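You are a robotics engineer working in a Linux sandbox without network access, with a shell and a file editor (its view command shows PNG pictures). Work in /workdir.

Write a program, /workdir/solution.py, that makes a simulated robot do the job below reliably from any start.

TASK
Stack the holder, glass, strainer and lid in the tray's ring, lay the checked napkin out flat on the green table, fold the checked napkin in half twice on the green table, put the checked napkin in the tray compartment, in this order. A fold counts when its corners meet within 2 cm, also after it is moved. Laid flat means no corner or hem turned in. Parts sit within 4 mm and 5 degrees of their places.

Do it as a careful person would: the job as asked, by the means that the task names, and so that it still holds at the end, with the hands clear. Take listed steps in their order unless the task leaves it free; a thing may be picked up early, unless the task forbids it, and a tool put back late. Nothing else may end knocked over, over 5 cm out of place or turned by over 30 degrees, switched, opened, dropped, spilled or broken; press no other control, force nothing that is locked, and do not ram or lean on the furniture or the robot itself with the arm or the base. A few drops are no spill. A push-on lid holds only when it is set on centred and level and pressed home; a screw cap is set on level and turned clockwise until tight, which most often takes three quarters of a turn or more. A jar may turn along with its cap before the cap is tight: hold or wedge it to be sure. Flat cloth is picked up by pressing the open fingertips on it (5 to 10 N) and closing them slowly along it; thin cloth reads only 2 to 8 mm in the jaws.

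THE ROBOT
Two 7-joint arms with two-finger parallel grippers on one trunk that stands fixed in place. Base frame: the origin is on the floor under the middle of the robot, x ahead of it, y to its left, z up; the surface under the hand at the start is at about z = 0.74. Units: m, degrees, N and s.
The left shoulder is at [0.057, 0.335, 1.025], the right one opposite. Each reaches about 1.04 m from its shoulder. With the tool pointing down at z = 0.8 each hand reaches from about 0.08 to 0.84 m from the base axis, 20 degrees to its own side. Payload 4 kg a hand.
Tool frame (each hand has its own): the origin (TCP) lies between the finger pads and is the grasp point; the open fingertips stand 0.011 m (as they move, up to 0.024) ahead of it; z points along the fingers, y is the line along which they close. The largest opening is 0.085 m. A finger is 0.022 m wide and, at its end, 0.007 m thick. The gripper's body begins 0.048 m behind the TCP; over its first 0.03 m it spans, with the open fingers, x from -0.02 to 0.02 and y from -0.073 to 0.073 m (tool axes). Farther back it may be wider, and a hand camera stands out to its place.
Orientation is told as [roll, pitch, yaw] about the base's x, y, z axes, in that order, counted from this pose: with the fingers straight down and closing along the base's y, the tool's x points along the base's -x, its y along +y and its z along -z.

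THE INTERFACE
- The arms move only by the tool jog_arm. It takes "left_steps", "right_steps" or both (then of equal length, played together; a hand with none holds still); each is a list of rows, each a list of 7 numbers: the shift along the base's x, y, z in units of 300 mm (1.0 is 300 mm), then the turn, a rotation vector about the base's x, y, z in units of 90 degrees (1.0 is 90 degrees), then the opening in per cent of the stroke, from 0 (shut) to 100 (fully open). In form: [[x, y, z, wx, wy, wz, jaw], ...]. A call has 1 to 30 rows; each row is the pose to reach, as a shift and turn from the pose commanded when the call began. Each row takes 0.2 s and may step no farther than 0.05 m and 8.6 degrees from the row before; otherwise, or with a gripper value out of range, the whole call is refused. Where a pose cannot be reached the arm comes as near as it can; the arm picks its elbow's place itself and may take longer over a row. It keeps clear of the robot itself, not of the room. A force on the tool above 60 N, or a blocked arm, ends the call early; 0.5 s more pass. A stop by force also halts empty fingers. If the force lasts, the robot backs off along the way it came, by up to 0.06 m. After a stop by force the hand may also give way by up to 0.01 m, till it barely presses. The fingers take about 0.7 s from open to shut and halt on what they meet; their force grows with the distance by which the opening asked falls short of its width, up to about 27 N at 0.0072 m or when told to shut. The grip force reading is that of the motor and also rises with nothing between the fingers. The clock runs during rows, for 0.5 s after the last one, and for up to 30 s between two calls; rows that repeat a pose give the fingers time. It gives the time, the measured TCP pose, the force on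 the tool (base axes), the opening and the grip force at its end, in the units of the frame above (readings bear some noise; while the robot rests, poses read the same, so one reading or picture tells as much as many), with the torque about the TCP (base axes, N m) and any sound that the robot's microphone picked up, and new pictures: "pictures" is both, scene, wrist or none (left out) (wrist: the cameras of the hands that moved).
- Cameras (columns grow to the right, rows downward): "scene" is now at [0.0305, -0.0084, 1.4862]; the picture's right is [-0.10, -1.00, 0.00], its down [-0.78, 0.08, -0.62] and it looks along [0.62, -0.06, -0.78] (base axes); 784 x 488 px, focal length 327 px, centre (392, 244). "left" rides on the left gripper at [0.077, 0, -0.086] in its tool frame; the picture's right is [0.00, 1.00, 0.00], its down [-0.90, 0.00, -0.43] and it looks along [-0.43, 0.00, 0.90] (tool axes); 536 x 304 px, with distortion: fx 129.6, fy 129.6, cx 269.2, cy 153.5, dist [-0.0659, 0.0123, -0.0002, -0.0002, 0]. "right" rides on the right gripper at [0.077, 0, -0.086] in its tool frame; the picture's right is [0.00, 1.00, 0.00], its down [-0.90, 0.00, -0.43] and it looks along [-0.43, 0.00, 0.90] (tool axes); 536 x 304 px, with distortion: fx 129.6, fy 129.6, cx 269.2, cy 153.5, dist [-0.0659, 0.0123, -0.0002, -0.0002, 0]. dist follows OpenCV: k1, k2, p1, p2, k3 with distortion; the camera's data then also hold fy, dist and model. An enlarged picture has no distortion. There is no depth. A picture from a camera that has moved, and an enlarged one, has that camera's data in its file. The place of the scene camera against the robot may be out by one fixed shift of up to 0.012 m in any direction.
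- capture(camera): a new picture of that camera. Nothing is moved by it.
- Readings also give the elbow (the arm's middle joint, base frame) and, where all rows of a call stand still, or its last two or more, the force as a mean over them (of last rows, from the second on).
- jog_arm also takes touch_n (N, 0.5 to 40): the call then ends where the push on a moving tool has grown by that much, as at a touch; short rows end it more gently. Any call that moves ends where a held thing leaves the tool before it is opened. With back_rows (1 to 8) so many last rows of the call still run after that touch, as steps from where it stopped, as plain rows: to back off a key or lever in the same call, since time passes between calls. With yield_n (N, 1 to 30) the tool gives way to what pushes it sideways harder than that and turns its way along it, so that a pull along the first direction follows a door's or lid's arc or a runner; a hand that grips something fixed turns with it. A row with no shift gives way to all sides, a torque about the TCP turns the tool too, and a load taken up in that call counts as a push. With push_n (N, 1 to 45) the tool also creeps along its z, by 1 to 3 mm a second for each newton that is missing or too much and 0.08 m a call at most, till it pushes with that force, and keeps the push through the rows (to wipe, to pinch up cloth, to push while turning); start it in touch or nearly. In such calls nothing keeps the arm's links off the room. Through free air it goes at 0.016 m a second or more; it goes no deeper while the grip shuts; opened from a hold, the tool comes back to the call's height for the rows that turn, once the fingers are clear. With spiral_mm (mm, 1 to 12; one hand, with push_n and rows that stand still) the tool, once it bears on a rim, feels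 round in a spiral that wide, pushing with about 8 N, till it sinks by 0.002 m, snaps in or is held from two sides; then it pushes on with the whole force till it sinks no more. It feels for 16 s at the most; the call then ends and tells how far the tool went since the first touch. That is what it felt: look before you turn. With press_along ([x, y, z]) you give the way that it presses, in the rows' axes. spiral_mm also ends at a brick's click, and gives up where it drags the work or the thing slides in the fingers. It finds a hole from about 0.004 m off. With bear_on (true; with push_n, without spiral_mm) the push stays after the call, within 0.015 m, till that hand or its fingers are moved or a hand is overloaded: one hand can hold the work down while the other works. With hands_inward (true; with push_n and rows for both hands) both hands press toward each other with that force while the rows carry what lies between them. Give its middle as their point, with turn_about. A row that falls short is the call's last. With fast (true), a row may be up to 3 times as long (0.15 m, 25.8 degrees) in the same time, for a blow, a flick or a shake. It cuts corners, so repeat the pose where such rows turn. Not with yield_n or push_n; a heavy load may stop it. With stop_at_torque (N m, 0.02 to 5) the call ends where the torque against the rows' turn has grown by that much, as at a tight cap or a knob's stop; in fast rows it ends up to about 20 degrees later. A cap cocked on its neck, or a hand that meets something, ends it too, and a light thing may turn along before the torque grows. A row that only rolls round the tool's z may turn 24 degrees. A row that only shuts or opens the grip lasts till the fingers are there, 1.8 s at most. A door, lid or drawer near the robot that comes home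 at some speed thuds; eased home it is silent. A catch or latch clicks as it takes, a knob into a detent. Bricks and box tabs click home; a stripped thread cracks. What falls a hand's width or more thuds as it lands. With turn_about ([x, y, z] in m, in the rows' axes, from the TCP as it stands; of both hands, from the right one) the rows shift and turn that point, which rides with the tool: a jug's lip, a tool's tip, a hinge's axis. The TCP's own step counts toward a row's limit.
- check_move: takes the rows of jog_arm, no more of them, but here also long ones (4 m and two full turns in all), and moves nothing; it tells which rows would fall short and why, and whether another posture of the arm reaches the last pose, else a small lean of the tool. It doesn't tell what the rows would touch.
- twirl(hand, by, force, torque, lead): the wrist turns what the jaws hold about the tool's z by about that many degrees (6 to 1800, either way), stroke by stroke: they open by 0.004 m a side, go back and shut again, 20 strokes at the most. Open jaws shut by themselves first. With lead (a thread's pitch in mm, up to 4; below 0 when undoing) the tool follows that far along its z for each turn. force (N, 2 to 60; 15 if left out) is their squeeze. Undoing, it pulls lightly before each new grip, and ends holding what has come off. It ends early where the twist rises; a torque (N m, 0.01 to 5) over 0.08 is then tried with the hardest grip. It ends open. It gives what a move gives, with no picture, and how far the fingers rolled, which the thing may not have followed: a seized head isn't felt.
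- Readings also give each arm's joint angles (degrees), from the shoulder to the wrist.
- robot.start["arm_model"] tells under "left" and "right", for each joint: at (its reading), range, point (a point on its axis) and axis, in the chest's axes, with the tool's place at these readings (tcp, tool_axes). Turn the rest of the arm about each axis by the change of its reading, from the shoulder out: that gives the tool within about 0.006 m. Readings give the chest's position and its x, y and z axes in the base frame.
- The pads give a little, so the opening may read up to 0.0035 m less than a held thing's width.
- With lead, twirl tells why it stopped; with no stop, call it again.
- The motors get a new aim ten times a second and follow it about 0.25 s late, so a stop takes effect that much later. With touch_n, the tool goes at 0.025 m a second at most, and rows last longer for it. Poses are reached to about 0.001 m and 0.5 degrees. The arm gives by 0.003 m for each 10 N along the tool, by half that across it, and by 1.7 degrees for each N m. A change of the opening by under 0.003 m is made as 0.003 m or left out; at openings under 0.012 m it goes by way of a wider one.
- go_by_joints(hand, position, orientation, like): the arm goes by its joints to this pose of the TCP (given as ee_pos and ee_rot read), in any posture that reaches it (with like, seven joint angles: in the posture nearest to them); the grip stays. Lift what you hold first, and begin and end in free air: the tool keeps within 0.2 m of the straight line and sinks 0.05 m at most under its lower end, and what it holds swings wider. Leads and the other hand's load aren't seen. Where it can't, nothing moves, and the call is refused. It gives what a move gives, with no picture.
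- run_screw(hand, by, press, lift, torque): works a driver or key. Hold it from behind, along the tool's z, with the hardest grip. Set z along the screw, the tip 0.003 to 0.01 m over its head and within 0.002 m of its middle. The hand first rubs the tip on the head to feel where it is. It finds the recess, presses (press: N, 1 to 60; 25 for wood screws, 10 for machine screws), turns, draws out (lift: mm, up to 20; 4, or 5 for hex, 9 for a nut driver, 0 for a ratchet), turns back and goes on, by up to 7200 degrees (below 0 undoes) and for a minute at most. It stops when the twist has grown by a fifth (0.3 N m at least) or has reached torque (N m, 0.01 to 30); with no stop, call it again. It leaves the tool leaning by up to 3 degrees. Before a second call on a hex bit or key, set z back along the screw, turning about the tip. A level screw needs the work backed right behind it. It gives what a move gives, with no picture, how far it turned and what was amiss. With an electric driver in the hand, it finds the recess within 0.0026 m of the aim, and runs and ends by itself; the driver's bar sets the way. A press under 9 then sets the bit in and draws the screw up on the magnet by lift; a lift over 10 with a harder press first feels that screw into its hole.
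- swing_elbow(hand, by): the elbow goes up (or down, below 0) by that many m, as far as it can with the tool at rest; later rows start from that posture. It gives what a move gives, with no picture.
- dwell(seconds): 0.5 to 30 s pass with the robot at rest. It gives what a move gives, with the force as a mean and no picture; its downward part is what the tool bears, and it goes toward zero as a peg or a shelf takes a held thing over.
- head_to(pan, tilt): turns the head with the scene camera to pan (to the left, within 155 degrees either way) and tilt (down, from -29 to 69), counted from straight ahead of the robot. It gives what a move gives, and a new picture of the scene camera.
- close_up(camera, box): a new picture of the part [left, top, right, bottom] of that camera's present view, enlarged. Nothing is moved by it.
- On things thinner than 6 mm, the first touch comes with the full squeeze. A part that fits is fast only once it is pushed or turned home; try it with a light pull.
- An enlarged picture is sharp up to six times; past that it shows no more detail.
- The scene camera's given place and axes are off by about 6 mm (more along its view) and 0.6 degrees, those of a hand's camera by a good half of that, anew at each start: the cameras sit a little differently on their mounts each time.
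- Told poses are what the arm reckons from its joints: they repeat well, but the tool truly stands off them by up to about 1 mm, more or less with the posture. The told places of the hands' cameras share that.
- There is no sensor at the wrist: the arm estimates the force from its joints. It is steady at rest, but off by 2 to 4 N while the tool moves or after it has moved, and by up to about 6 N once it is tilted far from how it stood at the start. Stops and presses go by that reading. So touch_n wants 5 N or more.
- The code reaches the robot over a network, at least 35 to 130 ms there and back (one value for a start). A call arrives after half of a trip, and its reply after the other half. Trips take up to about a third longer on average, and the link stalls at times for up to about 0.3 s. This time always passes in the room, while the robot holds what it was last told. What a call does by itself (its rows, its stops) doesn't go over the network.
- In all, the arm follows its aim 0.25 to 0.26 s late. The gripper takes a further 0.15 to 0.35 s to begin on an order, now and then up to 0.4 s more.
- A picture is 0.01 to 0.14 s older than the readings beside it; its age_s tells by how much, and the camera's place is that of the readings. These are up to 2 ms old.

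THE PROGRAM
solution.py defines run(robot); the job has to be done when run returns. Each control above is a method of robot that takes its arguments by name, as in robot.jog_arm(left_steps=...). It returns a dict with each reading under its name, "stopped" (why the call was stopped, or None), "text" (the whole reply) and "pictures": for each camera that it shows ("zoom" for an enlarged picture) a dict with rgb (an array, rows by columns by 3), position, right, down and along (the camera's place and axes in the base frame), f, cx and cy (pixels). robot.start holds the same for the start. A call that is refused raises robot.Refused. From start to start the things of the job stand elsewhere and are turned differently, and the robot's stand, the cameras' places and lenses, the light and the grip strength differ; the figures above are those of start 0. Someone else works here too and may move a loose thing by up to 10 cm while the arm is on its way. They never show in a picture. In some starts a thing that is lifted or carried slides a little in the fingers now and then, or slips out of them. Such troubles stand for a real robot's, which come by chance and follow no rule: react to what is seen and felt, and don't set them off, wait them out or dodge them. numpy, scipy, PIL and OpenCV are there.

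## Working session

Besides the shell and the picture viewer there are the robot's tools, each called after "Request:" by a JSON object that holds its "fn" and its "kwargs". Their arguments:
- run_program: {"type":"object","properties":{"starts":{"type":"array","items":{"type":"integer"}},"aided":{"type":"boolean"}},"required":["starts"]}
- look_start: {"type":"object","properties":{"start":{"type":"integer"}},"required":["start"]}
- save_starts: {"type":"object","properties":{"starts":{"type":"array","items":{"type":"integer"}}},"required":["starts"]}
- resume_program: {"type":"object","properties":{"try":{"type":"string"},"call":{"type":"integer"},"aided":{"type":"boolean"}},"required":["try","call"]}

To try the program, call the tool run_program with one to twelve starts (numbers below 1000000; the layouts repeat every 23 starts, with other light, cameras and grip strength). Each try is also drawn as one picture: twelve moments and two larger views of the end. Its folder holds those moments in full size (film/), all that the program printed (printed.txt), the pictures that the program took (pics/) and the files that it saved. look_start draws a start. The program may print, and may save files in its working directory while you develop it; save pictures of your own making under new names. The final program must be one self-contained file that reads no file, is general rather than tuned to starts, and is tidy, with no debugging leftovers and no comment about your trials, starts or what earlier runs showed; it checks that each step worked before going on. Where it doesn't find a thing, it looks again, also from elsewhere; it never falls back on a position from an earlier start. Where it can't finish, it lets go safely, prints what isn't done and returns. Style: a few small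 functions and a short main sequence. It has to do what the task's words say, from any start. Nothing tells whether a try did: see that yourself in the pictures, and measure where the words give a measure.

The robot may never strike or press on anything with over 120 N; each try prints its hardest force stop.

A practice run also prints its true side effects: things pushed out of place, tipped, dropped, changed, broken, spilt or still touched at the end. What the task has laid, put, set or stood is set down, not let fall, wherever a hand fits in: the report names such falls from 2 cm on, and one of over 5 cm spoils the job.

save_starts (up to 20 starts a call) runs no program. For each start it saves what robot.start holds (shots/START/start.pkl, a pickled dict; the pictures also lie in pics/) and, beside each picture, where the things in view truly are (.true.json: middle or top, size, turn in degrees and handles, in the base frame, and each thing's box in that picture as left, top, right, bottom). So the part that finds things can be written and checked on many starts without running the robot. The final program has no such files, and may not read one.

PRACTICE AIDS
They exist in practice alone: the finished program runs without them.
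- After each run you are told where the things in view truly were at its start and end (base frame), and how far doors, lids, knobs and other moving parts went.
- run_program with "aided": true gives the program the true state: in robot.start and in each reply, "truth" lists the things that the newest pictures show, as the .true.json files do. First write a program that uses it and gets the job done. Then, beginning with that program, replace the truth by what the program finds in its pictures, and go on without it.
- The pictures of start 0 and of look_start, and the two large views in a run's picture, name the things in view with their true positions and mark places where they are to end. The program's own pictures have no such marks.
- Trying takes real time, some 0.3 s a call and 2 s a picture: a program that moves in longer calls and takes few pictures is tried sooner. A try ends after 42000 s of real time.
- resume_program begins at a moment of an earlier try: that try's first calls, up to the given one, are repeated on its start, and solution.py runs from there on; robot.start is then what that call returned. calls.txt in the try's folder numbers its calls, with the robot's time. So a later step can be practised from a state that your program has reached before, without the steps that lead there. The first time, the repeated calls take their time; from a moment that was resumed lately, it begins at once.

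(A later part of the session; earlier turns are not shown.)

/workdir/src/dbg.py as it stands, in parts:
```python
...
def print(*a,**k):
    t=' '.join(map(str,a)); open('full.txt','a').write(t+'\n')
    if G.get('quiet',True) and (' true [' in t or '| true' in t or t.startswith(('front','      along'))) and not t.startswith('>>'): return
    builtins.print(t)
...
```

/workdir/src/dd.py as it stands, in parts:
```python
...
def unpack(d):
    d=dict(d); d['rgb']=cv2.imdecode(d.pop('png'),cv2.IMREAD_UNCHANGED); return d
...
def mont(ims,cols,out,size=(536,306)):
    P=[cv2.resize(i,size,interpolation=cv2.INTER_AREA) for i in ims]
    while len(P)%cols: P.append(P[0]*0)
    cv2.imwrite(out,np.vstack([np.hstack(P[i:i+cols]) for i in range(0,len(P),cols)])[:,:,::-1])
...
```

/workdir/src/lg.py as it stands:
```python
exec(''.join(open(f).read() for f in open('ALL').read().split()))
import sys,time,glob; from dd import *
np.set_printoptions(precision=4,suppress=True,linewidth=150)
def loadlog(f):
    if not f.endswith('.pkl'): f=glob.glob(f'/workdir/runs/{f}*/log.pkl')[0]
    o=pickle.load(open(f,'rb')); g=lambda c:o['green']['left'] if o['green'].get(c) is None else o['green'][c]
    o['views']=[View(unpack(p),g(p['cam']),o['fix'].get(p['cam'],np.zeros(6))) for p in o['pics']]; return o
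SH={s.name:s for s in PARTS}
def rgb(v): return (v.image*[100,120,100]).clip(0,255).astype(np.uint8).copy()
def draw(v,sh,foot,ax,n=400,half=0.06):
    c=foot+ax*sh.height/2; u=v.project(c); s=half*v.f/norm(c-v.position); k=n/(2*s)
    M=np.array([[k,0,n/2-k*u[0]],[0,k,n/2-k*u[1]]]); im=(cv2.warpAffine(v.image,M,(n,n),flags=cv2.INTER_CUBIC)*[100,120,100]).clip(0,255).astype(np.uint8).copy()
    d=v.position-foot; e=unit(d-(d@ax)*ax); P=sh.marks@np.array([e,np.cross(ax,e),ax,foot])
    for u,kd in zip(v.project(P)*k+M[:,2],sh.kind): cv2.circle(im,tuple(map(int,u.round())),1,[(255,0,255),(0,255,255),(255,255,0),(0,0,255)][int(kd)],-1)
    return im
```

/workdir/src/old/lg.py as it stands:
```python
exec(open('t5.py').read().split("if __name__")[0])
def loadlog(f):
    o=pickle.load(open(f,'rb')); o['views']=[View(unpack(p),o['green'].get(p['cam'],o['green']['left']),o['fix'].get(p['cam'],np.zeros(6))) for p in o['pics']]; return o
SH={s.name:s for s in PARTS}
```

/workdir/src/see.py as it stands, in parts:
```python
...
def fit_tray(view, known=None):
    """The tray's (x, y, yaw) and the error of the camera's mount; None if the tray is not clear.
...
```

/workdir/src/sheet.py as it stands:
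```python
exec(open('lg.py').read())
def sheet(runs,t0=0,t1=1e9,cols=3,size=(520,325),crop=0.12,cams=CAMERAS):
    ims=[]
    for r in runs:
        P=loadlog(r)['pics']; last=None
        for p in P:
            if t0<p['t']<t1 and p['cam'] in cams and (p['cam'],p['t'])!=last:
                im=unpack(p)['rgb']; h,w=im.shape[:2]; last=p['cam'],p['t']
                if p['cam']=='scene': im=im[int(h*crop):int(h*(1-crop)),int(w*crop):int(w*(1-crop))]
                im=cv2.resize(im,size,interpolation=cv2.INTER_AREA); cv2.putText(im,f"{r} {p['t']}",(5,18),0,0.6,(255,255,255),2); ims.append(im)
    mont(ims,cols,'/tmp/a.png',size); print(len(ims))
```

Request:
{"fn": "run_program", "kwargs": {"starts": [108,48], "aided": true}}

```text
start 108: the program ran to its end; ended at 152 s after 127 calls; force stops 0; side effects: tea lid on the floor; picture: runs/062_start108/film.png
truly, at the start (base frame, m): glass holder middle [0.771, 0.412, 0.78], turned 177.0 degrees; tea glass middle [0.633, 0.53, 0.769], turned -175.0 degrees; tea strainer middle [0.545, 0.398, 0.783], turned -89.0 degrees; strainer lid middle [0.461, 0.374, 0.766], turned 121.0 degrees; checked napkin middle [0.626, -0.146, 0.752], its own corners [[0.54, -0.042, 0.741], [0.433, -0.187, 0.741], [0.721, -0.245, 0.741], [0.818, -0.098, 0.741]], 56% lying open; green table top [0.715, 0.11, 0.74], turned -90.0 degrees; tray compartment top [0.528, 0.195, 0.746], turned -90.0 degrees; narrow board middle [0.6, 0.399, 0.746], turned -89.0 degrees; tea tray middle [0.58, 0.195, 0.75], turned -90.0 degrees
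truly, at the end (base frame, m): glass holder middle [0.684, 0.208, 0.775], turned 115.0 degrees; tea glass middle [0.689, 0.195, 0.801], turned 98.0 degrees; tea strainer middle [0.688, 0.195, 0.824], turned -99.0 degrees; strainer lid middle [-0.031, 0.386, 0.014], turned 129.0 degrees; checked napkin middle [0.626, -0.146, 0.752], its own corners [[0.54, -0.042, 0.741], [0.433, -0.187, 0.741], [0.721, -0.245, 0.741], [0.818, -0.098, 0.741]], 56% lying open; green table top [0.715, 0.11, 0.74], turned -90.0 degrees; tray compartment top [0.528, 0.195, 0.746], turned -90.0 degrees; tea tray middle [0.58, 0.195, 0.75], turned -90.0 degrees; narrow board middle [0.6, 0.399, 0.746], turned -89.0 degrees
truly, parts that move: work kitchen light switch turns from 0 (shut) to 14 (open) degrees: 14 at the start, 14 to 14 on the way, 14 at the end; shoe brush drawer slides from 0 (shut) to 192 (open) mm: 0 at the start, 0 to 0 on the way, 0 at the end
8.8 tray [0.5791 0.1948 0.0286] {'scene': [0.6, -3.8, -9.5, 11.6, 10.9, 5.7], 'left': [-2.0, 2.0, -3.1, 1.3, 2.6, 2.3], 'right': [-0.1, -3.3, -7.2, 1.0, 2.2, 6.2]} [0.58, 0.195, 0.75]
35.3 picked left p=[0.7857, 0.4115, 0.7859] r=[-8.0, 10.0, -152.5] F=[-2.0, 0.3, 2.5] w=0.0636 g=28.3
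45.2 lowered left p=[0.6883, 0.1972, 0.7845] r=[-0.4, 25.1, 147.3] F=[-1.8, 2.7, 1.7] w=0.0636 g=29.5
47.5 seated holder True real 160
63.2 picked left p=[0.6276, 0.571, 0.7723] r=[17.2, -33.0, -95.7] F=[-0.8, 1.8, 1.3] w=0.0612 g=28.6
75.8 NOT HOME left p=[0.6846, 0.1967, 0.8958] r=[2.9, 56.3, 169.7] F=[-3.7, 0.2, 1.2] w=0.0612 g=28.6
84.3 lowered left p=[0.6883, 0.1972, 0.8423] r=[2.1, 53.1, 169.1] F=[-2.1, -1.4, 0.5] w=0.0612 g=28.5
86.5 seated glass True real 304
100.8 picked left p=[0.5432, 0.3987, 0.8109] r=[-0.1, 15.3, 178.0] F=[-1.2, -0.5, 0.8] w=0.0648 g=28.9
114.3 lowered left p=[0.6861, 0.1956, 0.8519] r=[-0.1, 15.3, 167.7] F=[-1.7, 1.6, 2.6] w=0.0648 g=28.7
116.5 seated strainer True real 409
126.9 picked left p=[0.456, 0.3755, 0.7918] r=[-0.3, 14.7, 167.7] F=[-2.4, 0.8, 1.2] w=0.0152 g=29.0
129.8   STOP stopped in row 4 (left hand): the held thing left the tool; the commanded pose is now the measured one
129.8   ! stopped in row 4 (left hand): the held thing left the tool; the commanded pose is now the measured one
132.2 seated lid False real 463
142.4 picked left p=[0.4994, 0.283, 0.7923] r=[-25.9, 2.4, 146.8] F=[-0.7, 2.2, 2.1] w=0.0156 g=28.9
147.8   ! left hand out of reach, approached as far as the arm can: row 9 (row 9: joint 4 at its end (1 is at the shoulder); short by 0.027 m and 6.0 degrees)
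148.9   ! left hand out of reach, approached as far as the arm can: row 1 (row 1: joint 4 at its end (1 is at the shoulder); short by 0.026 m and 5.0 degrees)
148.9   BY JOINTS left
Stopped: the left hand cannot get where it is needed. Not done: the stack, laying the napkin flat, the first fold, the second fold, putting the napkin away, the last check of the stack.
149.8   ! left hand out of reach, approached as far as the arm can: row 1 (row 1: joint 4 at its end (1 is at the shoulder); short by 0.003 m and 0.0 degrees)
real 528.3885798454285

start 48: the program ran to its end; ended at 301 s after 250 calls; force stops 0; side effects: none; picture: runs/062_start48/film.png
truly, at the start (base frame, m): glass holder middle [0.749, 0.306, 0.781], turned 66.0 degrees; tea glass middle [0.658, 0.25, 0.795], turned -90.0 degrees; tea strainer middle [0.575, 0.25, 0.783], turned -90.0 degrees; strainer lid middle [0.496, 0.31, 0.763], turned -103.0 degrees; checked napkin middle [0.634, -0.294, 0.752], its own corners [[0.567, -0.177, 0.741], [0.437, -0.3, 0.741], [0.71, -0.409, 0.741], [0.832, -0.28, 0.741]], 56% lying open; green table top [0.765, -0.04, 0.74], turned -90.0 degrees; tray compartment top [0.578, 0.045, 0.746], turned -90.0 degrees; narrow board middle [0.63, 0.25, 0.746], turned -90.0 degrees; tea tray middle [0.63, 0.045, 0.75], turned -90.0 degrees
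truly, at the end (base frame, m): glass holder middle [0.73, 0.055, 0.775], turned 132.0 degrees; tea glass middle [0.739, 0.046, 0.801], turned -92.0 degrees; tea strainer middle [0.546, 0.247, 0.779], turned -85.0 degrees; strainer lid middle [0.496, 0.31, 0.763], turned -103.0 degrees; checked napkin middle [0.634, -0.294, 0.752], its own corners [[0.567, -0.177, 0.741], [0.437, -0.3, 0.741], [0.71, -0.409, 0.741], [0.832, -0.28, 0.741]], 56% lying open; green table top [0.765, -0.04, 0.74], turned -90.0 degrees; tray compartment top [0.578, 0.045, 0.746], turned -90.0 degrees; narrow board middle [0.63, 0.25, 0.746], turned -90.0 degrees; tea tray middle [0.63, 0.045, 0.75], turned -90.0 degrees
truly, parts that move: shoe brush drawer slides from 0 (shut) to 192 (open) mm: 0 at the start, 0 to 0 on the way, 0 at the end
8.6 tray [0.631  0.0454 0.0492] {'scene': [-3.2, 1.2, -15.5, 5.1, 1.1, 1.3], 'left': [-6.6, -0.7, 3.0, 4.2, -0.4, -0.4], 'right': [3.0, -3.8, -1.9, 0.9, 2.6, 0.7]} [0.63, 0.045, 0.75]
34.5 picked left p=[0.7443, 0.2953, 0.7909] r=[-0.4, 15.3, 90.1] F=[0.2, 0.3, 2.2] w=0.0649 g=37.9
44.4 lowered left p=[0.7385, 0.0455, 0.7854] r=[-0.2, 15.2, 157.1] F=[1.1, 1.4, 1.7] w=0.0649 g=37.7
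46.6 seated holder True real 159
59.6 picked left p=[0.6575, 0.2505, 0.8352] r=[0.1, 15.5, 157.0] F=[1.4, 2.4, -0.1] w=0.0616 g=38.5
70.5 lowered left p=[0.7397, 0.0461, 0.8415] r=[0.3, 15.1, 157.1] F=[1.2, 1.4, 0.9] w=0.0612 g=38.3
72.8 seated glass True real 246
84.4 picked left p=[0.5724, 0.2516, 0.8105] r=[-0.3, 15.2, 157.0] F=[2.0, 1.2, 0.4] w=0.0644 g=39.0
86.2   STOP stopped in row 3 (left hand): the held thing left the tool; the commanded pose is now the measured one
86.2   ! stopped in row 3 (left hand): the held thing left the tool; the commanded pose is now the measured one
89.0 seated strainer False real 300
Stopped: the strainer does not stay where it is seen. Not done: the stack, laying the napkin flat, the first fold, the second fold, putting the napkin away, the last check of the stack.
real 942.6168999671936
```

```bash
cd /workdir/runs; awk '$1>126' 062_start108/full.txt | cut -c1-210 | head -30; echo; awk '$1>84' 062_start48/full.txt | cut -c1-200 | head -60; cat ../src/parts.py
```

```text
126.9 picked left p=[0.456, 0.3755, 0.7918] r=[-0.3, 14.7, 167.7] F=[-2.4, 0.8, 1.2] w=0.0152 g=29.0
129.8   STOP stopped in row 4 (left hand): the held thing left the tool; the commanded pose is now the measured one
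129.8   ! stopped in row 4 (left hand): the held thing left the tool; the commanded pose is now the measured one
132.2 spot lid mid [0.5041 0.2938 0.7684] tilt 27.2 sc 0.56   | true ([0.504, 0.293, 0.769], 29, 99.0)
132.2 seated lid False real 463
135.3 spot lid mid [0.5044 0.2941 0.7673] tilt 28.8 sc 0.69   | true ([0.504, 0.293, 0.769], 29, 99.0)
137.4 spot lid mid [0.5041 0.2938 0.7676] tilt 28.2 sc 0.56   | true ([0.504, 0.293, 0.769], 29, 99.0)
142.4 picked left p=[0.4994, 0.283, 0.7923] r=[-25.9, 2.4, 146.8] F=[-0.7, 2.2, 2.1] w=0.0156 g=28.9
147.8   ! left hand out of reach, approached as far as the arm can: row 9 (row 9: joint 4 at its end (1 is at the shoulder); short by 0.027 m and 6.0 degrees)
148.9   ! left hand out of reach, approached as far as the arm can: row 1 (row 1: joint 4 at its end (1 is at the shoulder); short by 0.026 m and 5.0 degrees)
148.9   BY JOINTS left
Stopped: the left hand cannot get where it is needed. Not done: the stack, laying the napkin flat, the first fold, the second fold, putting the napkin away, the last check of the stack.
149.8   ! left hand out of reach, approached as far as the arm can: row 1 (row 1: joint 4 at its end (1 is at the shoulder); short by 0.003 m and 0.0 degrees)
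real 528.3885798454285

84.4 picked left p=[0.5724, 0.2516, 0.8105] r=[-0.3, 15.2, 157.0] F=[2.0, 1.2, 0.4] w=0.0644 g=39.0
86.2   STOP stopped in row 3 (left hand): the held thing left the tool; the commanded pose is now the measured one
86.2   ! stopped in row 3 (left hand): the held thing left the tool; the commanded pose is now the measured one
89.0 spot strainer mid [0.5322 0.2348 0.7736] tilt 82.7 sc 0.23   | true ([0.546, 0.247, 0.779], 76, -85.0)
89.0 seated strainer False real 300
93.0 spot strainer mid [0.542  0.2331 0.7709] tilt 84.6 sc 0.20   | true ([0.546, 0.247, 0.779], 76, -85.0)
95.1 spot strainer mid [0.5275 0.2483 0.7794] tilt 47.1 sc 0.16   | true ([0.546, 0.247, 0.779], 76, -85.0)
98.4 spot strainer mid [0.8103 0.2756 0.811 ] tilt 0.0 sc 0.00   | true ([0.546, 0.247, 0.779], 76, -85.0)
101.3 spot strainer mid [0.5456 0.2479 0.7781] tilt 76.9 sc 0.27   | true ([0.546, 0.247, 0.779], 76, -85.0)
106.0 spot strainer mid [0.5455 0.2479 0.7779] tilt 76.6 sc 0.22   | true ([0.546, 0.247, 0.779], 76, -85.0)
111.1 spot lid mid [0.4964 0.3107 0.7618] tilt 27.9 sc 0.40   | true ([0.496, 0.31, 0.763], 28, -103.0)
111.1 spot strainer mid [0.5427 0.2331 0.7705] tilt 84.6 sc 0.20   | true ([0.546, 0.247, 0.779], 76, -85.0)
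114.5 spot strainer mid [0.5289 0.241  0.7806] tilt 46.9 sc 0.16   | true ([0.546, 0.247, 0.779], 76, -85.0)
117.8 spot strainer mid [0.8103 0.2756 0.811 ] tilt 0.0 sc 0.00   | true ([0.546, 0.247, 0.779], 76, -85.0)
120.7 spot strainer mid [0.5459 0.2481 0.7777] tilt 77.1 sc 0.27   | true ([0.546, 0.247, 0.779], 76, -85.0)
126.2 spot strainer mid [0.5452 0.2477 0.7784] tilt 76.6 sc 0.24   | true ([0.546, 0.247, 0.779], 76, -85.0)
131.2 spot lid mid [0.4965 0.3107 0.7619] tilt 27.7 sc 0.39   | true ([0.496, 0.31, 0.763], 28, -103.0)
131.2 spot strainer mid [0.5418 0.2329 0.7714] tilt 84.4 sc 0.21   | true ([0.546, 0.247, 0.779], 76, -85.0)
133.8 spot strainer mid [0.5261 0.24   0.7845] tilt 46.9 sc 0.16   | true ([0.546, 0.247, 0.779], 76, -85.0)
137.1 spot strainer mid [0.5994 0.2628 0.7756] tilt 77.9 sc 0.17   | true ([0.546, 0.247, 0.779], 76, -85.0)
140.7 spot strainer mid [0.5461 0.248  0.7775] tilt 76.8 sc 0.27   | true ([0.546, 0.247, 0.779], 76, -85.0)
145.3 spot strainer mid [0.5455 0.2477 0.7777] tilt 76.4 sc 0.26   | true ([0.546, 0.247, 0.779], 76, -85.0)
150.3 spot lid mid [0.4964 0.3106 0.7619] tilt 27.9 sc 0.40   | true ([0.496, 0.31, 0.763], 28, -103.0)
150.3 spot strainer mid [0.5427 0.233  0.7701] tilt 84.7 sc 0.21   | true ([0.546, 0.247, 0.779], 76, -85.0)
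152.9 spot strainer mid [0.53   0.2495 0.7764] tilt 46.8 sc 0.16   | true ([0.546, 0.247, 0.779], 76, -85.0)
156.2 spot strainer mid [0.8103 0.2756 0.811 ] tilt 0.0 sc 0.00   | true ([0.546, 0.247, 0.779], 76, -85.0)
159.2 spot strainer mid [0.5463 0.2481 0.7772] tilt 76.9 sc 0.27   | true ([0.546, 0.247, 0.779], 76, -85.0)
164.5 spot strainer mid [0.5452 0.248  0.7779] tilt 76.7 sc 0.26   | true ([0.546, 0.247, 0.779], 76, -85.0)
166.8 spot strainer mid [0.5453 0.2476 0.7784] tilt 76.7 sc 0.18   | true ([0.546, 0.247, 0.779], 76, -85.0)
172.6 spot lid mid [0.4963 0.3105 0.7621] tilt 28.0 sc 0.39   | true ([0.496, 0.31, 0.763], 28, -103.0)
172.6 spot strainer mid [0.5418 0.233  0.7711] tilt 84.2 sc 0.21   | true ([0.546, 0.247, 0.779], 76, -85.0)
175.8 spot strainer mid [0.5287 0.241  0.7808] tilt 47.0 sc 0.16   | true ([0.546, 0.247, 0.779], 76, -85.0)
178.5 spot strainer mid [0.8103 0.2756 0.811 ] tilt 0.0 sc 0.00   | true ([0.546, 0.247, 0.779], 76, -85.0)
181.4 spot strainer mid [0.5463 0.2482 0.7772] tilt 77.0 sc 0.27   | true ([0.546, 0.247, 0.779], 76, -85.0)
186.1 spot strainer mid [0.5451 0.2476 0.7785] tilt 76.7 sc 0.25   | true ([0.546, 0.247, 0.779], 76, -85.0)
191.1 spot lid mid [0.4963 0.3107 0.7619] tilt 27.8 sc 0.39   | true ([0.496, 0.31, 0.763], 28, -103.0)
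191.1 spot strainer mid [0.5423 0.2331 0.7704] tilt 84.8 sc 0.20   | true ([0.546, 0.247, 0.779], 76, -85.0)
193.7 spot strainer mid [0.5278 0.2406 0.7822] tilt 47.0 sc 0.16   | true ([0.546, 0.247, 0.779], 76, -85.0)
197.2 spot strainer mid [0.8103 0.2756 0.811 ] tilt 0.0 sc 0.00   | true ([0.546, 0.247, 0.779], 76, -85.0)
200.1 spot strainer mid [0.546  0.2481 0.7776] tilt 76.9 sc 0.27   | true ([0.546, 0.247, 0.779], 76, -85.0)
204.8 spot strainer mid [0.5454 0.2481 0.7775] tilt 76.6 sc 0.26   | true ([0.546, 0.247, 0.779], 76, -85.0)
210.4 spot lid mid [0.4965 0.3106 0.7618] tilt 27.7 sc 0.40   | true ([0.496, 0.31, 0.763], 28, -103.0)
210.4 spot strainer mid [0.5434 0.2328 0.7694] tilt 84.7 sc 0.21   | true ([0.546, 0.247, 0.779], 76, -85.0)
213.1 spot strainer mid [0.5273 0.2503 0.7798] tilt 52.3 sc 0.16   | true ([0.546, 0.247, 0.779], 76, -85.0)
215.6 spot strainer mid [0.8103 0.2756 0.811 ] tilt 0.0 sc 0.00   | true ([0.546, 0.247, 0.779], 76, -85.0)
218.5 spot strainer mid [0.5464 0.2482 0.7771] tilt 77.0 sc 0.27   | true ([0.546, 0.247, 0.779], 76, -85.0)
223.2 spot strainer mid [0.5452 0.2478 0.778 ] tilt 76.7 sc 0.25   | true ([0.546, 0.247, 0.779], 76, -85.0)
228.8 spot lid mid [0.4964 0.3106 0.762 ] tilt 27.5 sc 0.39   | true ([0.496, 0.31, 0.763], 28, -103.0)
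228.8 spot strainer mid [0.5416 0.2327 0.7714] tilt 84.7 sc 0.21   | true ([0.546, 0.247, 0.779], 76, -85.0)
232.2 spot strainer mid [0.5303 0.2416 0.7787] tilt 47.1 sc 0.16   | true ([0.546, 0.247, 0.779], 76, -85.0)
235.6 spot strainer mid [0.8103 0.2756 0.811 ] tilt 0.0 sc 0.00   | true ([0.546, 0.247, 0.779], 76, -85.0)
238.5 spot strainer mid [0.546  0.2479 0.7776] tilt 77.0 sc 0.27   | true ([0.546, 0.247, 0.779], 76, -85.0)
243.8 spot strainer mid [0.5454 0.248  0.7776] tilt 76.8 sc 0.24   | true ([0.546, 0.247, 0.779], 76, -85.0)
248.7 spot lid mid [0.4966 0.3109 0.7612] tilt 24.1 sc 0.39   | true ([0.496, 0.31, 0.763], 28, -103.0)
248.7 spot strainer mid [0.5416 0.2328 0.7717] tilt 84.2 sc 0.20   | true ([0.546, 0.247, 0.779], 76, -85.0)
252.2 spot strainer mid [0.5278 0.2405 0.7823] tilt 46.9 sc 0.16   | true ([0.546, 0.247, 0.779], 76, -85.0)
254.7 spot strainer mid [0.8103 0.2756 0.811 ] tilt 0.0 sc 0.00   | true ([0.546, 0.247, 0.779], 76, -85.0)
257.6 spot strainer mid [0.5459 0.2479 0.7778] tilt 76.9 sc 0.27   | true ([0.546, 0.247, 0.779], 76, -85.0)
262.9 spot strainer mid [0.545  0.2476 0.7782] tilt 76.7 sc 0.25   | true ([0.546, 0.247, 0.779], 76, -85.0)
267.7 spot lid mid [0.4963 0.3106 0.7619] tilt 28.2 sc 0.39   | true ([0.496, 0.31, 0.763], 28, -103.0)


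# ---------------------------------------------------------------- seeing the round parts

BOARD = TABLE + 0.012
FLOOR = TABLE + 0.006
RIM, BELT, WALL, TINT = range(4)


class Shape:
    """A round part. Circles are (radius, height over its foot) in mm.

    Rims show all round from above, belts on the camera's side and inner circles on the far side.
    The wall runs straight between two circles.
    Along the circle cue it shows its colour: a range of (redness, blueness, brightness).
    """

    def __init__(self, name, hull, rims, cue, colour, belts=(), inner=(), wall=None, **facts):
        self.name, self.hull, self.cue, self.colour = name, np.array(hull) / 1000, cue[1] / 1000, np.float32(colour)
        self.radius, self.height = self.hull.max(0)
        self.__dict__.update(facts)
        marks = [(r, h, a, RIM) for r, h in rims for a in range(0, 360, 10)]
        marks += [(r, h, a, RIM) for r, h in inner for a in range(100, 261, 10)]
        marks += [(r, h, a, BELT) for r, h in belts for a in range(-70, 71, 10)]
        marks += [(r, h, a, WALL) for r, h in (np.linspace(*wall, 7) if wall else ()) for a in (-88, 88)]
        marks += [(*cue, a, TINT) for a in range(0, 360, 20)]
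        r, h, a, self.kind = np.array(marks, float).T
        cos, sin, wall = np.cos(np.radians(a)), np.sin(np.radians(a)), self.kind == WALL
        self.marks = np.float32([r * cos / 1000, r * sin / 1000, h / 1000, np.ones_like(r)]).T
        self.tangents = np.float32([-sin * ~wall, cos * ~wall, wall, 0 * r]).T

    def lowest(self, axes):
        """Height of the lowest point over the middle of the foot, for these axes."""
        slant = np.sqrt(np.maximum(0, 1 - axes[..., 2:] ** 2))
        return (self.hull[:, 1] * axes[..., 2:] - self.hull[:, 0] * slant).min(-1)

    def tint(self, view):
        """How well each pixel has this part's colour, from 0 to 1."""
        values = np.dstack([redness(view.image), blueness(view.image), np.log(view.image[..., 1])])
        return np.clip(np.minimum(values - self.colour[:, 0], self.colour[:, 1] - values).min(2) / 0.06 + 0.5, 0, 1)


RING = Shape("ring", [(38, 0), (38, 6)], [(33.5, 6), (38, 6)], (36, 6), [(0.35, 0.8), (-0.6, -0.1), (-9, 9)])
HOLDER = Shape("holder", [(33, 0), (32, 48.5)], [(32.2, 47.8), (29.4, 47)], (14, 42), [(0.17, 0.45), (-0.17, 0.1), (-0.9, 0.15)],
               belts=[(33, 0.7), (33.3, 4.3), (32, 10.6)], inner=[(29.2, 13.5), (26.7, 13.5)], wall=[(31.5, 13), (31.5, 44)],
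               width=0.065, grip=0.035, depth=0.013, seat=0.0)
GLASS = Shape("glass", [(25, 0), (30.8, 85)], [(30.8, 84), (30.5, 78), (29.8, 64.2), (29.5, 58.7)], (29.6, 61.5),
              [(0.7, 9), (-0.25, 0.3), (-9, 9)], wall=[(26, 10), (30, 76)],
              width=0.062, grip=0.080, depth=0.014, seat=0.0125)
STRAINER = Shape("strainer", [(19, 0), (32.5, 52), (29.3, 62)], [(29, 61.7), (25.8, 61.8)], (10, 30), [(0.05, 0.34), (-1.0, -0.3), (-9, 9)],
                 belts=[(32.2, 51.4), (29, 52.8), (19.7, 0.5)], inner=[(23.9, 52), (25.8, 53.2), (20.7, 23.5)],
                 width=0.065, grip=0.051, depth=0.009, seat=0.047)
LID = Shape("lid", [(23, 0), (29.3, 9), (7.8, 28)], [(29.3, 9), (7.8, 26.7)], (20, 12), [(-9, 0.15), (0.38, 9), (-9, 9)],
            belts=[(7.3, 14)], width=0.016, grip=0.024, depth=0.006, seat=0.1025)
PARTS = (HOLDER, GLASS, STRAINER, LID)
HANDLE = np.array([(34, 46), (42, 53), (49, 55), (56, 46), (55, 38), (46, 20), (34, 19)]) / 1000


class Sighting:
    """A part where it was seen."""

    def __init__(self, shape, foot, axis, score=1.0, handle=None):
        self.shape, self.foot, self.axis, self.score, self.handle = shape, foot, axis, score, handle
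        self.top = foot + axis * shape.height
        self.middle = foot + axis * shape.height / 2

    def handle_gap(self, points):
        if self.handle is None:
            return 1.0
        return norm(points[:, None] - handle_points(self.foot, self.axis, self.handle)[::2]).min() - 0.003

    def gap(self, points):
        """Distance from the nearest of these points to the part."""
        along = (points - self.middle) @ self.axis
        aside = norm(points - self.middle - along[:, None] * self.axis) - self.shape.radius
        return min(np.maximum(np.abs(along) - self.shape.height / 2, aside).min(), self.handle_gap(points))


def edge_field(view, near):
    """Which way the edges run at each pixel, as a doubled angle."""
    scale = view.scale(near)
    image = cv2.GaussianBlur(np.log(view.image), (0, 0), max(0.3, 0.0003 * scale))
    gx, gy = (cv2.Sobel(image, -1, *d) * np.float32(scale / 8000) for d in ((1, 0), (0, 1)))
    xx, yy, xy = (gx * gx).sum(2), (gy * gy).sum(2), (gx * gy).sum(2)
    return np.dstack([yy - xx, -2 * xy]) / ((xx + yy + 0.004) ** 0.8)[..., None]


def along_edges(found, tx, ty):
    return (found[..., 0] * (tx * tx - ty * ty) + found[..., 1] * 2 * tx * ty) / (tx * tx + ty * ty + 1e-9)


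def agreement(shape, view, field, feet, axes):
    """How well the shape's edges and colour match the picture, for many poses at once."""
    foot, axis = np.float32((feet - view.position) @ view.axes), np.float32(axes @ view.axes)
    aside = (foot * axis).sum(1, keepdims=True) * axis - foot
    frame = np.stack([unit(aside), np.cross(axis, unit(aside)), axis, foot], 1).astype(np.float32)
    p, t = shape.marks @ frame, shape.tangents @ frame
    flat = p[..., :2] / p[..., 2:]
    found = np.nan_to_num(view.sample(view.middle + view.f * flat, field))
    match = along_edges(found, t[..., 0] - flat[..., 0] * t[..., 2], t[..., 1] - flat[..., 1] * t[..., 2])
    hidden = (norm(aside) < shape.radius + 0.015)[:, None] & (shape.kind != RIM)
    edges = np.where(hidden, 0.4 * match[:, shape.kind == RIM].mean(1, keepdims=True), match)
    return 0.8 * edges[:, shape.kind != TINT].mean(1) + 0.2 * found[:, shape.kind == TINT, 2].mean(1)


def refine(shape, views, feet, axes, cost, shift=np.eye(3), swivel=np.eye(3)):
    """Searches on from the given poses for the best match less cost. Rows of shift and swivel scale its steps."""
    random = np.random.default_rng(0)
    middle, near = shape.height * 0.75, feet.mean(0)
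    sharp = [np.dstack([edge_field(view, near), shape.tint(view)]) for view in views]
    for blur, keep, rounds in ((0.002, 400, 3), (0.001, 100, 5), (0.0005, 20, 6)):
        fields = [cv2.GaussianBlur(field, (0, 0), blur * view.scale(near)) for view, field in zip(views, sharp)]
        for k in range(rounds):
            score = np.concatenate([np.mean([agreement(shape, view, field, feet[i:i + 2000], axes[i:i + 2000])
                                             for view, field in zip(views, fields)], 0) for i in range(0, len(feet), 2000)])
            best = np.argsort(cost(feet, axes) - score)[:keep]
            part = Sighting(shape, feet[best[0]], axes[best[0]], score[best[0]])
            parents = np.resize(best, 2000)
            stride = blur * 0.7 ** k * (np.arange(2000) >= len(best))[:, None]
            centres = feet[parents] + middle * axes[parents] + stride * random.normal(size=(2000, len(shift))) @ shift
            spin = stride / shape.radius * random.normal(size=(2000, len(swivel))) @ swivel
            axes = unit(axes[parents] + np.cross(spin, axes[parents]))
            feet = centres - middle * axes
    if shape is HOLDER:
        part.handle = handle_way(views, part.foot, part.axis)
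    return part


def handle_points(foot, axis, way):
    line = np.vstack([np.linspace(a, b, 4, endpoint=False) for a, b in zip(HANDLE, HANDLE[1:])])
    return foot + line @ np.array([way, axis])


def handle_way(views, foot, axis):
    """The direction in which the holder's handle stands off."""
    ways = np.array([align(UP, axis) @ towards(a) for a in range(0, 360, 3)])
    points = np.array([handle_points(foot, axis, way) for way in ways])
    score = 0
    for view in views:
        pixels, normals = view.across(points, unit(np.gradient(points, axis=1)))
        field = cv2.GaussianBlur(edge_field(view, foot), (0, 0), 0.002 * view.scale(foot))
        score = score + along_edges(np.nan_to_num(view.sample(pixels, field)), normals[..., 1], -normals[..., 0]).mean(1)
    return ways[score.argmax()]


def scattered(part, shift, swivel, count=6000):
    """Poses about that of part. Rows of shift (m) and swivel (rad) give the scatter."""
    random = np.random.default_rng(1)
    axes = unit(part.axis + np.cross(random.normal(size=(count, len(swivel))) @ swivel, part.axis))
    return part.foot + part.shape.height * 0.75 * (part.axis - axes) + random.normal(size=(count, 3)) @ shift, axes


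def measure(part, views, shift, swivel):
    """Where a part is that is expected at a pose, give or take the rows of shift (m) and swivel (rad)."""
    def cost(feet, axes):
        moved = feet - part.foot + part.shape.height * 0.75 * (axes - part.axis)
        return 0.005 * (norm(moved @ np.linalg.pinv(shift)) ** 2 + norm(np.cross(part.axis, axes) @ np.linalg.pinv(swivel)) ** 2)

    steps = [rows / np.maximum(norm(rows)[:, None], full) for rows, full in ((shift, 0.002), (swivel, 0.05))]
    return refine(part.shape, views, *scattered(part, shift, swivel), cost, *steps)


def colour_spots(shape, view, region, count):
    """The pixels about which most of the part's colour shows, among those over the region (a grid of points)."""
    pixels = view.project(region + UP * shape.cue)
    amount = cv2.GaussianBlur(shape.tint(view), (0, 0), 0.8 * shape.radius * view.scale(region.mean((0, 1))))
    amount = np.nan_to_num(view.sample(pixels, amount))
    peaks = (amount >= cv2.dilate(amount, np.ones((7, 7)))) & (amount > 0.01)
    return pixels[peaks][np.argsort(-amount[peaks])[:count]]


def resting_poses(shape, view, pixel, reach=0.018):
    """Poses in which the part stands, leans or lies with its colour near this pixel."""
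    axes = np.array([turn(towards(way), tilt) @ UP for tilt in (0, 8, 16, 24, 32, 87)
                     for way in np.linspace(0, 360, max(1, int(48 * np.sin(np.radians(tilt)))), endpoint=False)])
    heights, axes = np.append(TABLE - shape.lowest(axes), [FLOOR, BOARD]), np.vstack([axes, UP, UP])
    feet = view.onto(pixel, (heights + shape.cue * axes[:, 2])[:, None]) - shape.cue * axes
    shifts = plan_grid(0.003, 0, (-reach, -reach), (reach, reach)).reshape(-1, 3)
    shifts = shifts[norm(shifts) <= reach]
    return (feet[:, None] + shifts).reshape(-1, 3), np.repeat(axes, len(shifts), 0)


def spot(shape, views, around, half, last=None, others=()):
    """The best match for a part at rest within half (m) of around, or where it was last; clear of the others."""
    region = plan_grid(0.005, TABLE, around[:2] - half, around[:2] + half)
    poses = [resting_poses(shape, view, pixel) for view in views for pixel in colour_spots(shape, view, region, 2 if last else 3)]
    poses += [scattered(last, 0.004 * np.eye(3), 0.15 * np.eye(3))] if last else []
    if not poses:
        return Sighting(shape, around, UP, 0.0)
    others = [other for other in others if not last or norm(level(other.middle - last.middle)) > 0.04]
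    highest = max(BOARD, last.foot[2] + shape.lowest(last.axis)) if last else BOARD

    def cost(feet, axes):
        low, middles = feet[:, 2] + shape.lowest(axes), feet + axes * shape.height / 2
        crowded = sum(norm(level(middles - other.middle)) < 0.04 for other in others)
        return 10 * np.maximum(0, np.maximum(TABLE - low, low - highest) - 0.001) + 0.3 * np.minimum(norm(level(axes)), 0.07) + crowded

    return refine(shape, views, *map(np.vstack, zip(*poses)), cost)
```

View /workdir/runs/062_start108/film.png

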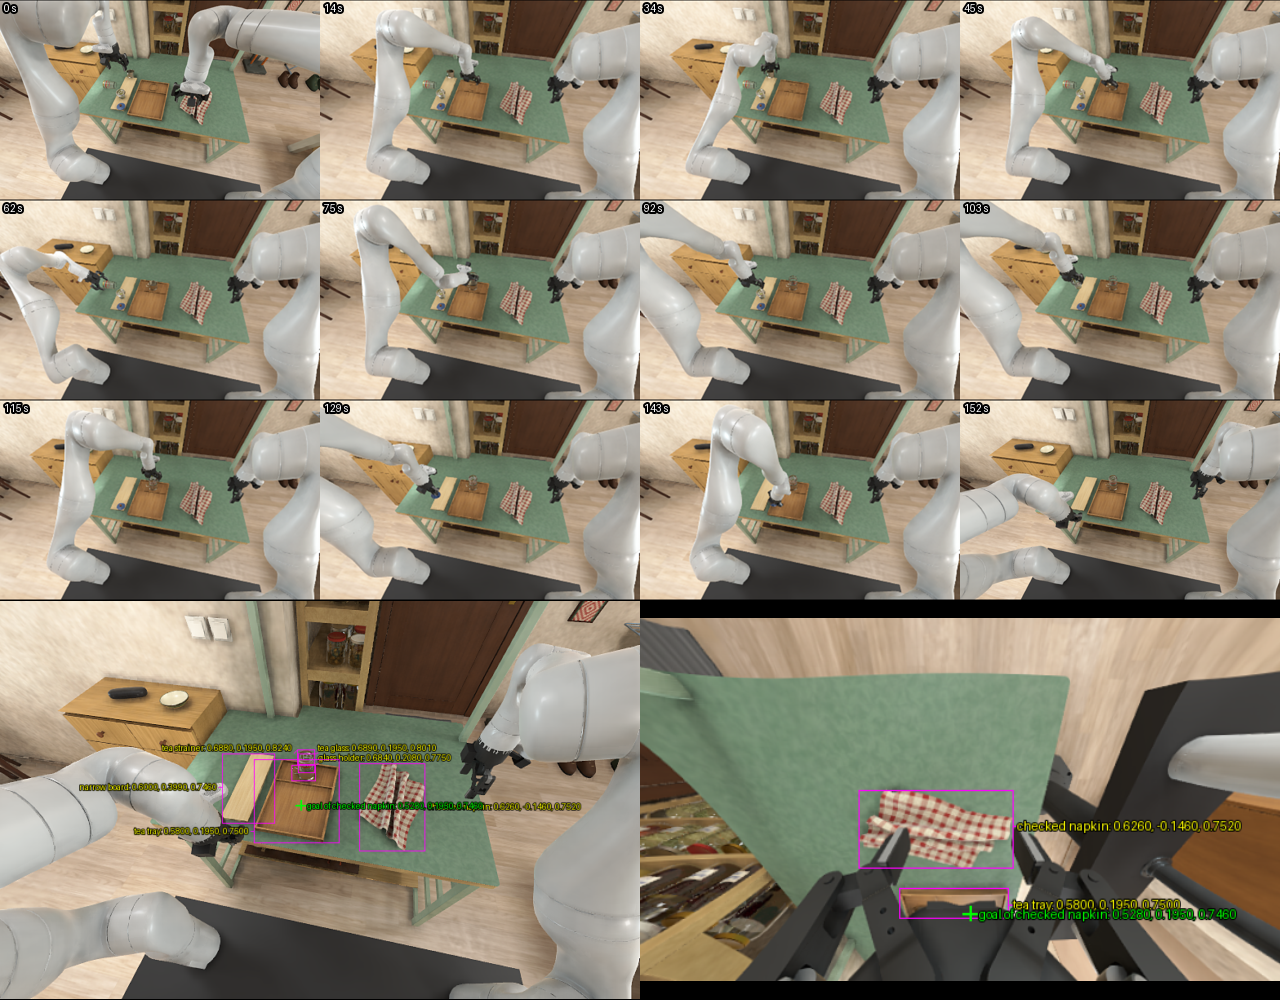

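```bash
cd /workdir/src; python3 - <<'EOF'
exec(open('sheet.py').read())
ims=[]
for r in ('062_start108','062_start48'):
    o=loadlog(r)
    for p,v in zip(o['pics'],o['views']):
        if p['cam']=='scene' and p['box'][2]-p['box'][0]>240 and p['t']>20 and p['box'][0]>0 and p['t']<145:
            fx=v.fix; s=fit_tray(v); print(r,p['t'],p['box'],s and s[0])
            if p['t']>140 or (r.endswith('48') and p['t']>85): ims.append(unpack(p)['rgb'])
o=loadlog('062_start48')
ims+=[unpack(p)['rgb'] for p in o['pics'] if 100<p['t']<107]
mont(ims[:8],4,'/tmp/a.png',(480,290))
EOF
```

```text
062_start108 35.3 [221, 150, 515, 332] [0.58   0.1955 0.049 ]
062_start108 47.5 [221, 150, 515, 332] [0.5801 0.1955 0.0515]
062_start108 63.2 [221, 150, 515, 332] [0.5801 0.1956 0.0585]
062_start108 86.5 [221, 150, 515, 332] [0.58   0.1956 0.0506]
062_start108 100.8 [221, 150, 515, 332] [0.58   0.1956 0.0425]
062_start108 116.5 [221, 150, 515, 332] [0.58   0.1956 0.0462]
062_start108 126.9 [221, 150, 515, 332] [0.58   0.1956 0.064 ]
062_start108 132.2 [221, 150, 515, 332] [0.58   0.1956 0.0593]
062_start108 142.4 [221, 150, 515, 332] [  0.2413   0.1873 -89.9902]
062_start48 34.5 [201, 162, 530, 367] [0.6304 0.0457 0.0768]
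062_start48 46.6 [201, 162, 530, 367] [0.6304 0.0459 0.0626]
062_start48 59.6 [201, 162, 530, 367] [0.6305 0.0457 0.0647]
062_start48 72.8 [201, 162, 530, 367] [0.6305 0.0458 0.0698]
062_start48 84.4 [201, 162, 530, 367] [0.6304 0.0457 0.0653]
062_start48 89.0 [201, 162, 530, 367] [0.6305 0.0458 0.0557]
062_start48 101.3 [139, 215, 399, 377] None
062_start48 120.7 [139, 215, 399, 377] None
062_start48 140.7 [139, 215, 399, 377] None
```

View /tmp/a.png

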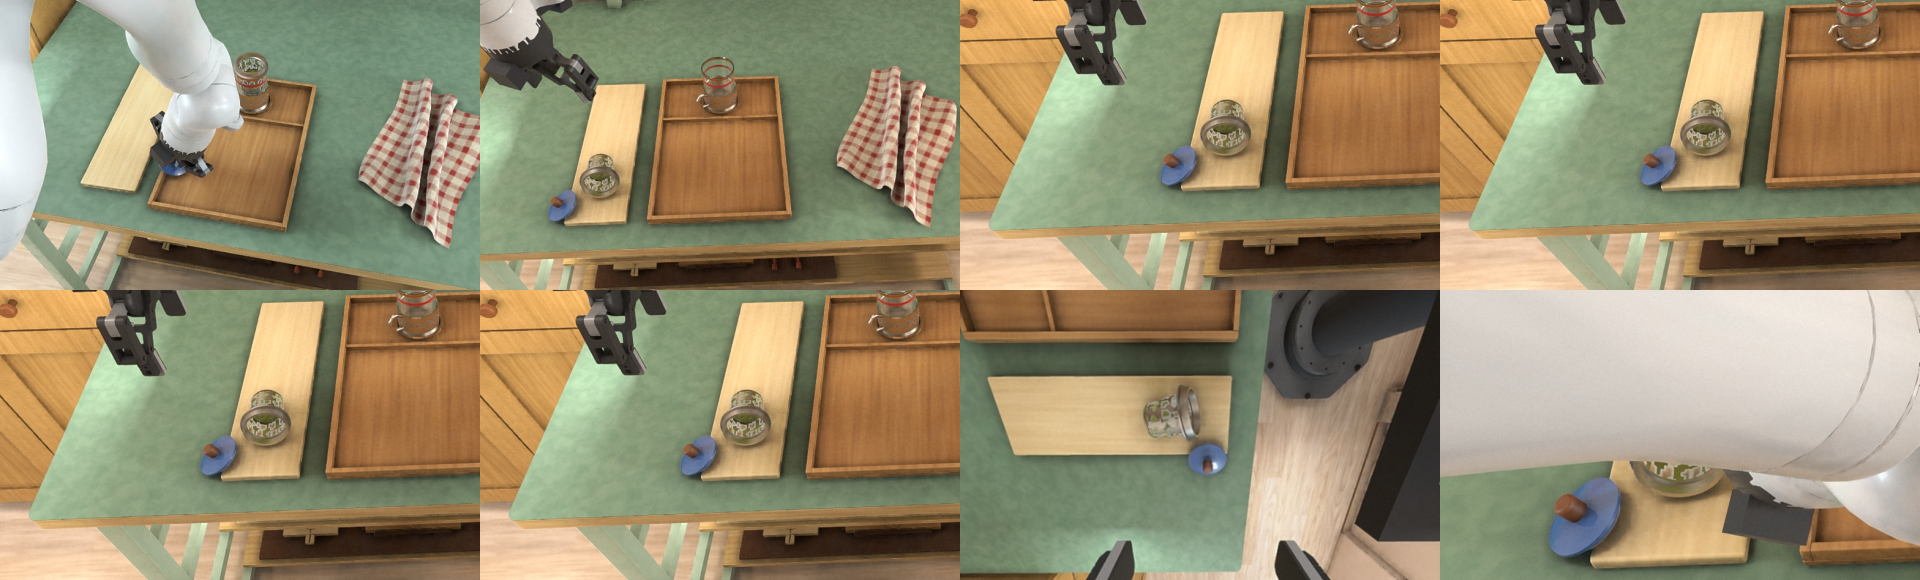

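```bash
cd /workdir/runs; grep -l "left the tool" */printed.txt; for r in 031_start48 031_start62 031_start69; do grep -n -A4 "left the tool\|SLIP\|lipped" $r/printed.txt | cut -c1-170 | head -12; done; ls -la 03[1-3]*/log.pkl 062*/log.pkl; ls | tr '\n' ' '
```

```text
031_start48/printed.txt
031_start62/printed.txt
035_start70/printed.txt
047_start70/printed.txt
062_start108/printed.txt
062_start48/printed.txt
30:lifted t=114.9 left p=[0.4999, 0.2489, 0.924] r=[0.3, 15.1, 137.2] F=[2.6, 1.7, -1.0] w=0.0124 g=2.3 stopped in row 3 (left hand): the held thing left the tool; the co
31:   ! stopped in row 3 (left hand): the held thing left the tool; the commanded pose is now the measured one
32-118.3 placed strainer mid [0.7322 0.0458 0.8168] tilt 5.8 score 0.24  off [-3.9044 -0.1016 -7.0303] | true ([0.523, 0.246, 0.783], 0, -86.0)
33-121.2 approach strainer mid [0.7406 0.0455 0.814 ] tilt 12.4 score 0.36   | true ([0.523, 0.246, 0.783], 0, -86.0)
34-122.8 approach strainer mid [0.7344 0.0423 0.8081] tilt 2.6 score 0.31   | true ([0.523, 0.246, 0.783], 0, -86.0)
35-126.2 approach strainer mid [0.7387 0.0428 0.8106] tilt 7.6 score 0.41   | true ([0.523, 0.246, 0.783], 0, -86.0)
42:lifted t=135.6 left p=[0.6863, 0.1928, 0.8232] r=[0.9, 16.8, 148.1] F=[-0.3, 0.1, -0.2] w=0.054 g=0.1 stopped in row 1 (left hand): the held thing left the tool; the c
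43:   ! stopped in row 1 (left hand): the held thing left the tool; the commanded pose is now the measured one
44-139.2 placed holder mid [0.688  0.192  0.7724] tilt 0.6 score 0.50 handle 105 off [-0.8277 -3.2215  2.1963] | true ([0.684, 0.206, 0.78], 8, 105.0)
45-141.2 approach holder mid [0.6867 0.1929 0.7724] tilt 3.0 score 0.51 handle 102  | true ([0.684, 0.206, 0.78], 8, 105.0)
46-gripped t=147.8 left p=[0.685, 0.1943, 0.7874] r=[-0.6, 18.2, 147.7] F=[-1.1, 0.0, 1.4] w=0.0648 g=21.7 
47-lifted t=148.6 left p=[0.6858, 0.1948, 0.8236] r=[-0.6, 18.1, 147.7] F=[-0.6, 0.5, -1.7] w=0.0648 g=21.7 
-rw-r--r-- 1 agent agent 32463805 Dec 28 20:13 031_start48/log.pkl
-rw-r--r-- 1 agent agent 39566214 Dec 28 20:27 031_start62/log.pkl
-rw-r--r-- 1 agent agent 18997447 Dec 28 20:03 031_start69/log.pkl
-rw-r--r-- 1 agent agent  1537898 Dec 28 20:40 032_start0/log.pkl
-rw-r--r-- 1 agent agent  1554670 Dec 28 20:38 032_start1/log.pkl
-rw-r--r-- 1 agent agent  1578678 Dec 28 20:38 032_start10/log.pkl
-rw-r--r-- 1 agent agent  1590631 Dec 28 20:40 032_start11/log.pkl
-rw-r--r-- 1 agent agent  1599150 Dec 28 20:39 032_start2/log.pkl
-rw-r--r-- 1 agent agent  1550580 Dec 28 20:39 032_start3/log.pkl
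-rw-r--r-- 1 agent agent  1552589 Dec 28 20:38 032_start4/log.pkl
-rw-r--r-- 1 agent agent  1465642 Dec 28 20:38 032_start5/log.pkl
-rw-r--r-- 1 agent agent  1550400 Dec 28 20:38 032_start6/log.pkl
-rw-r--r-- 1 agent agent  1654365 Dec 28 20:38 032_start7/log.pkl
-rw-r--r-- 1 agent agent  1456050 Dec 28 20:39 032_start8/log.pkl
-rw-r--r-- 1 agent agent  1568730 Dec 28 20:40 032_start9/log.pkl
-rw-r--r-- 1 agent agent 23519552 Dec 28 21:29 033_start71/log.pkl
-rw-r--r-- 1 agent agent 23149156 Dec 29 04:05 062_start108/log.pkl
-rw-r--r-- 1 agent agent 59525456 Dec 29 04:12 062_start48/log.pkl
002_start1 004_start0 005_start3 006_start3 006_start5 007_start3 008_start3 009_start3 010_start3 011_start3 012_start3 013_start3 014_start3 015_start3 016_start3 017_start3 018_start3 019_start3 020_start3 021_start3 022_start3 023_start3 024_start23 024_start39 025_start26 026_start25 027_start25 028_start25 029_start25 030_start46 030_start47 031_start48 031_start62 031_start69 032_start0 032_start1 032_start10 032_start11 032_start2 032_start3 032_start4 032_start5 032_start6 032_start7 032_start8 032_start9 033_start71 034_start71 035_start70 036_start70 037_start70 038_start70 039_start70 040_start70 041_start70 042_start70 043_start70 044_start70 045_start70 046_start70 047_start70 048_start70 049_start70 050_start70 051_start70 052_start70 053_start70 054_start70 055_start70 056_start70 057_start70 058_start70 059_start70 060_start92 060_start94 061_start92 061_start94 062_start108 062_start48 
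```

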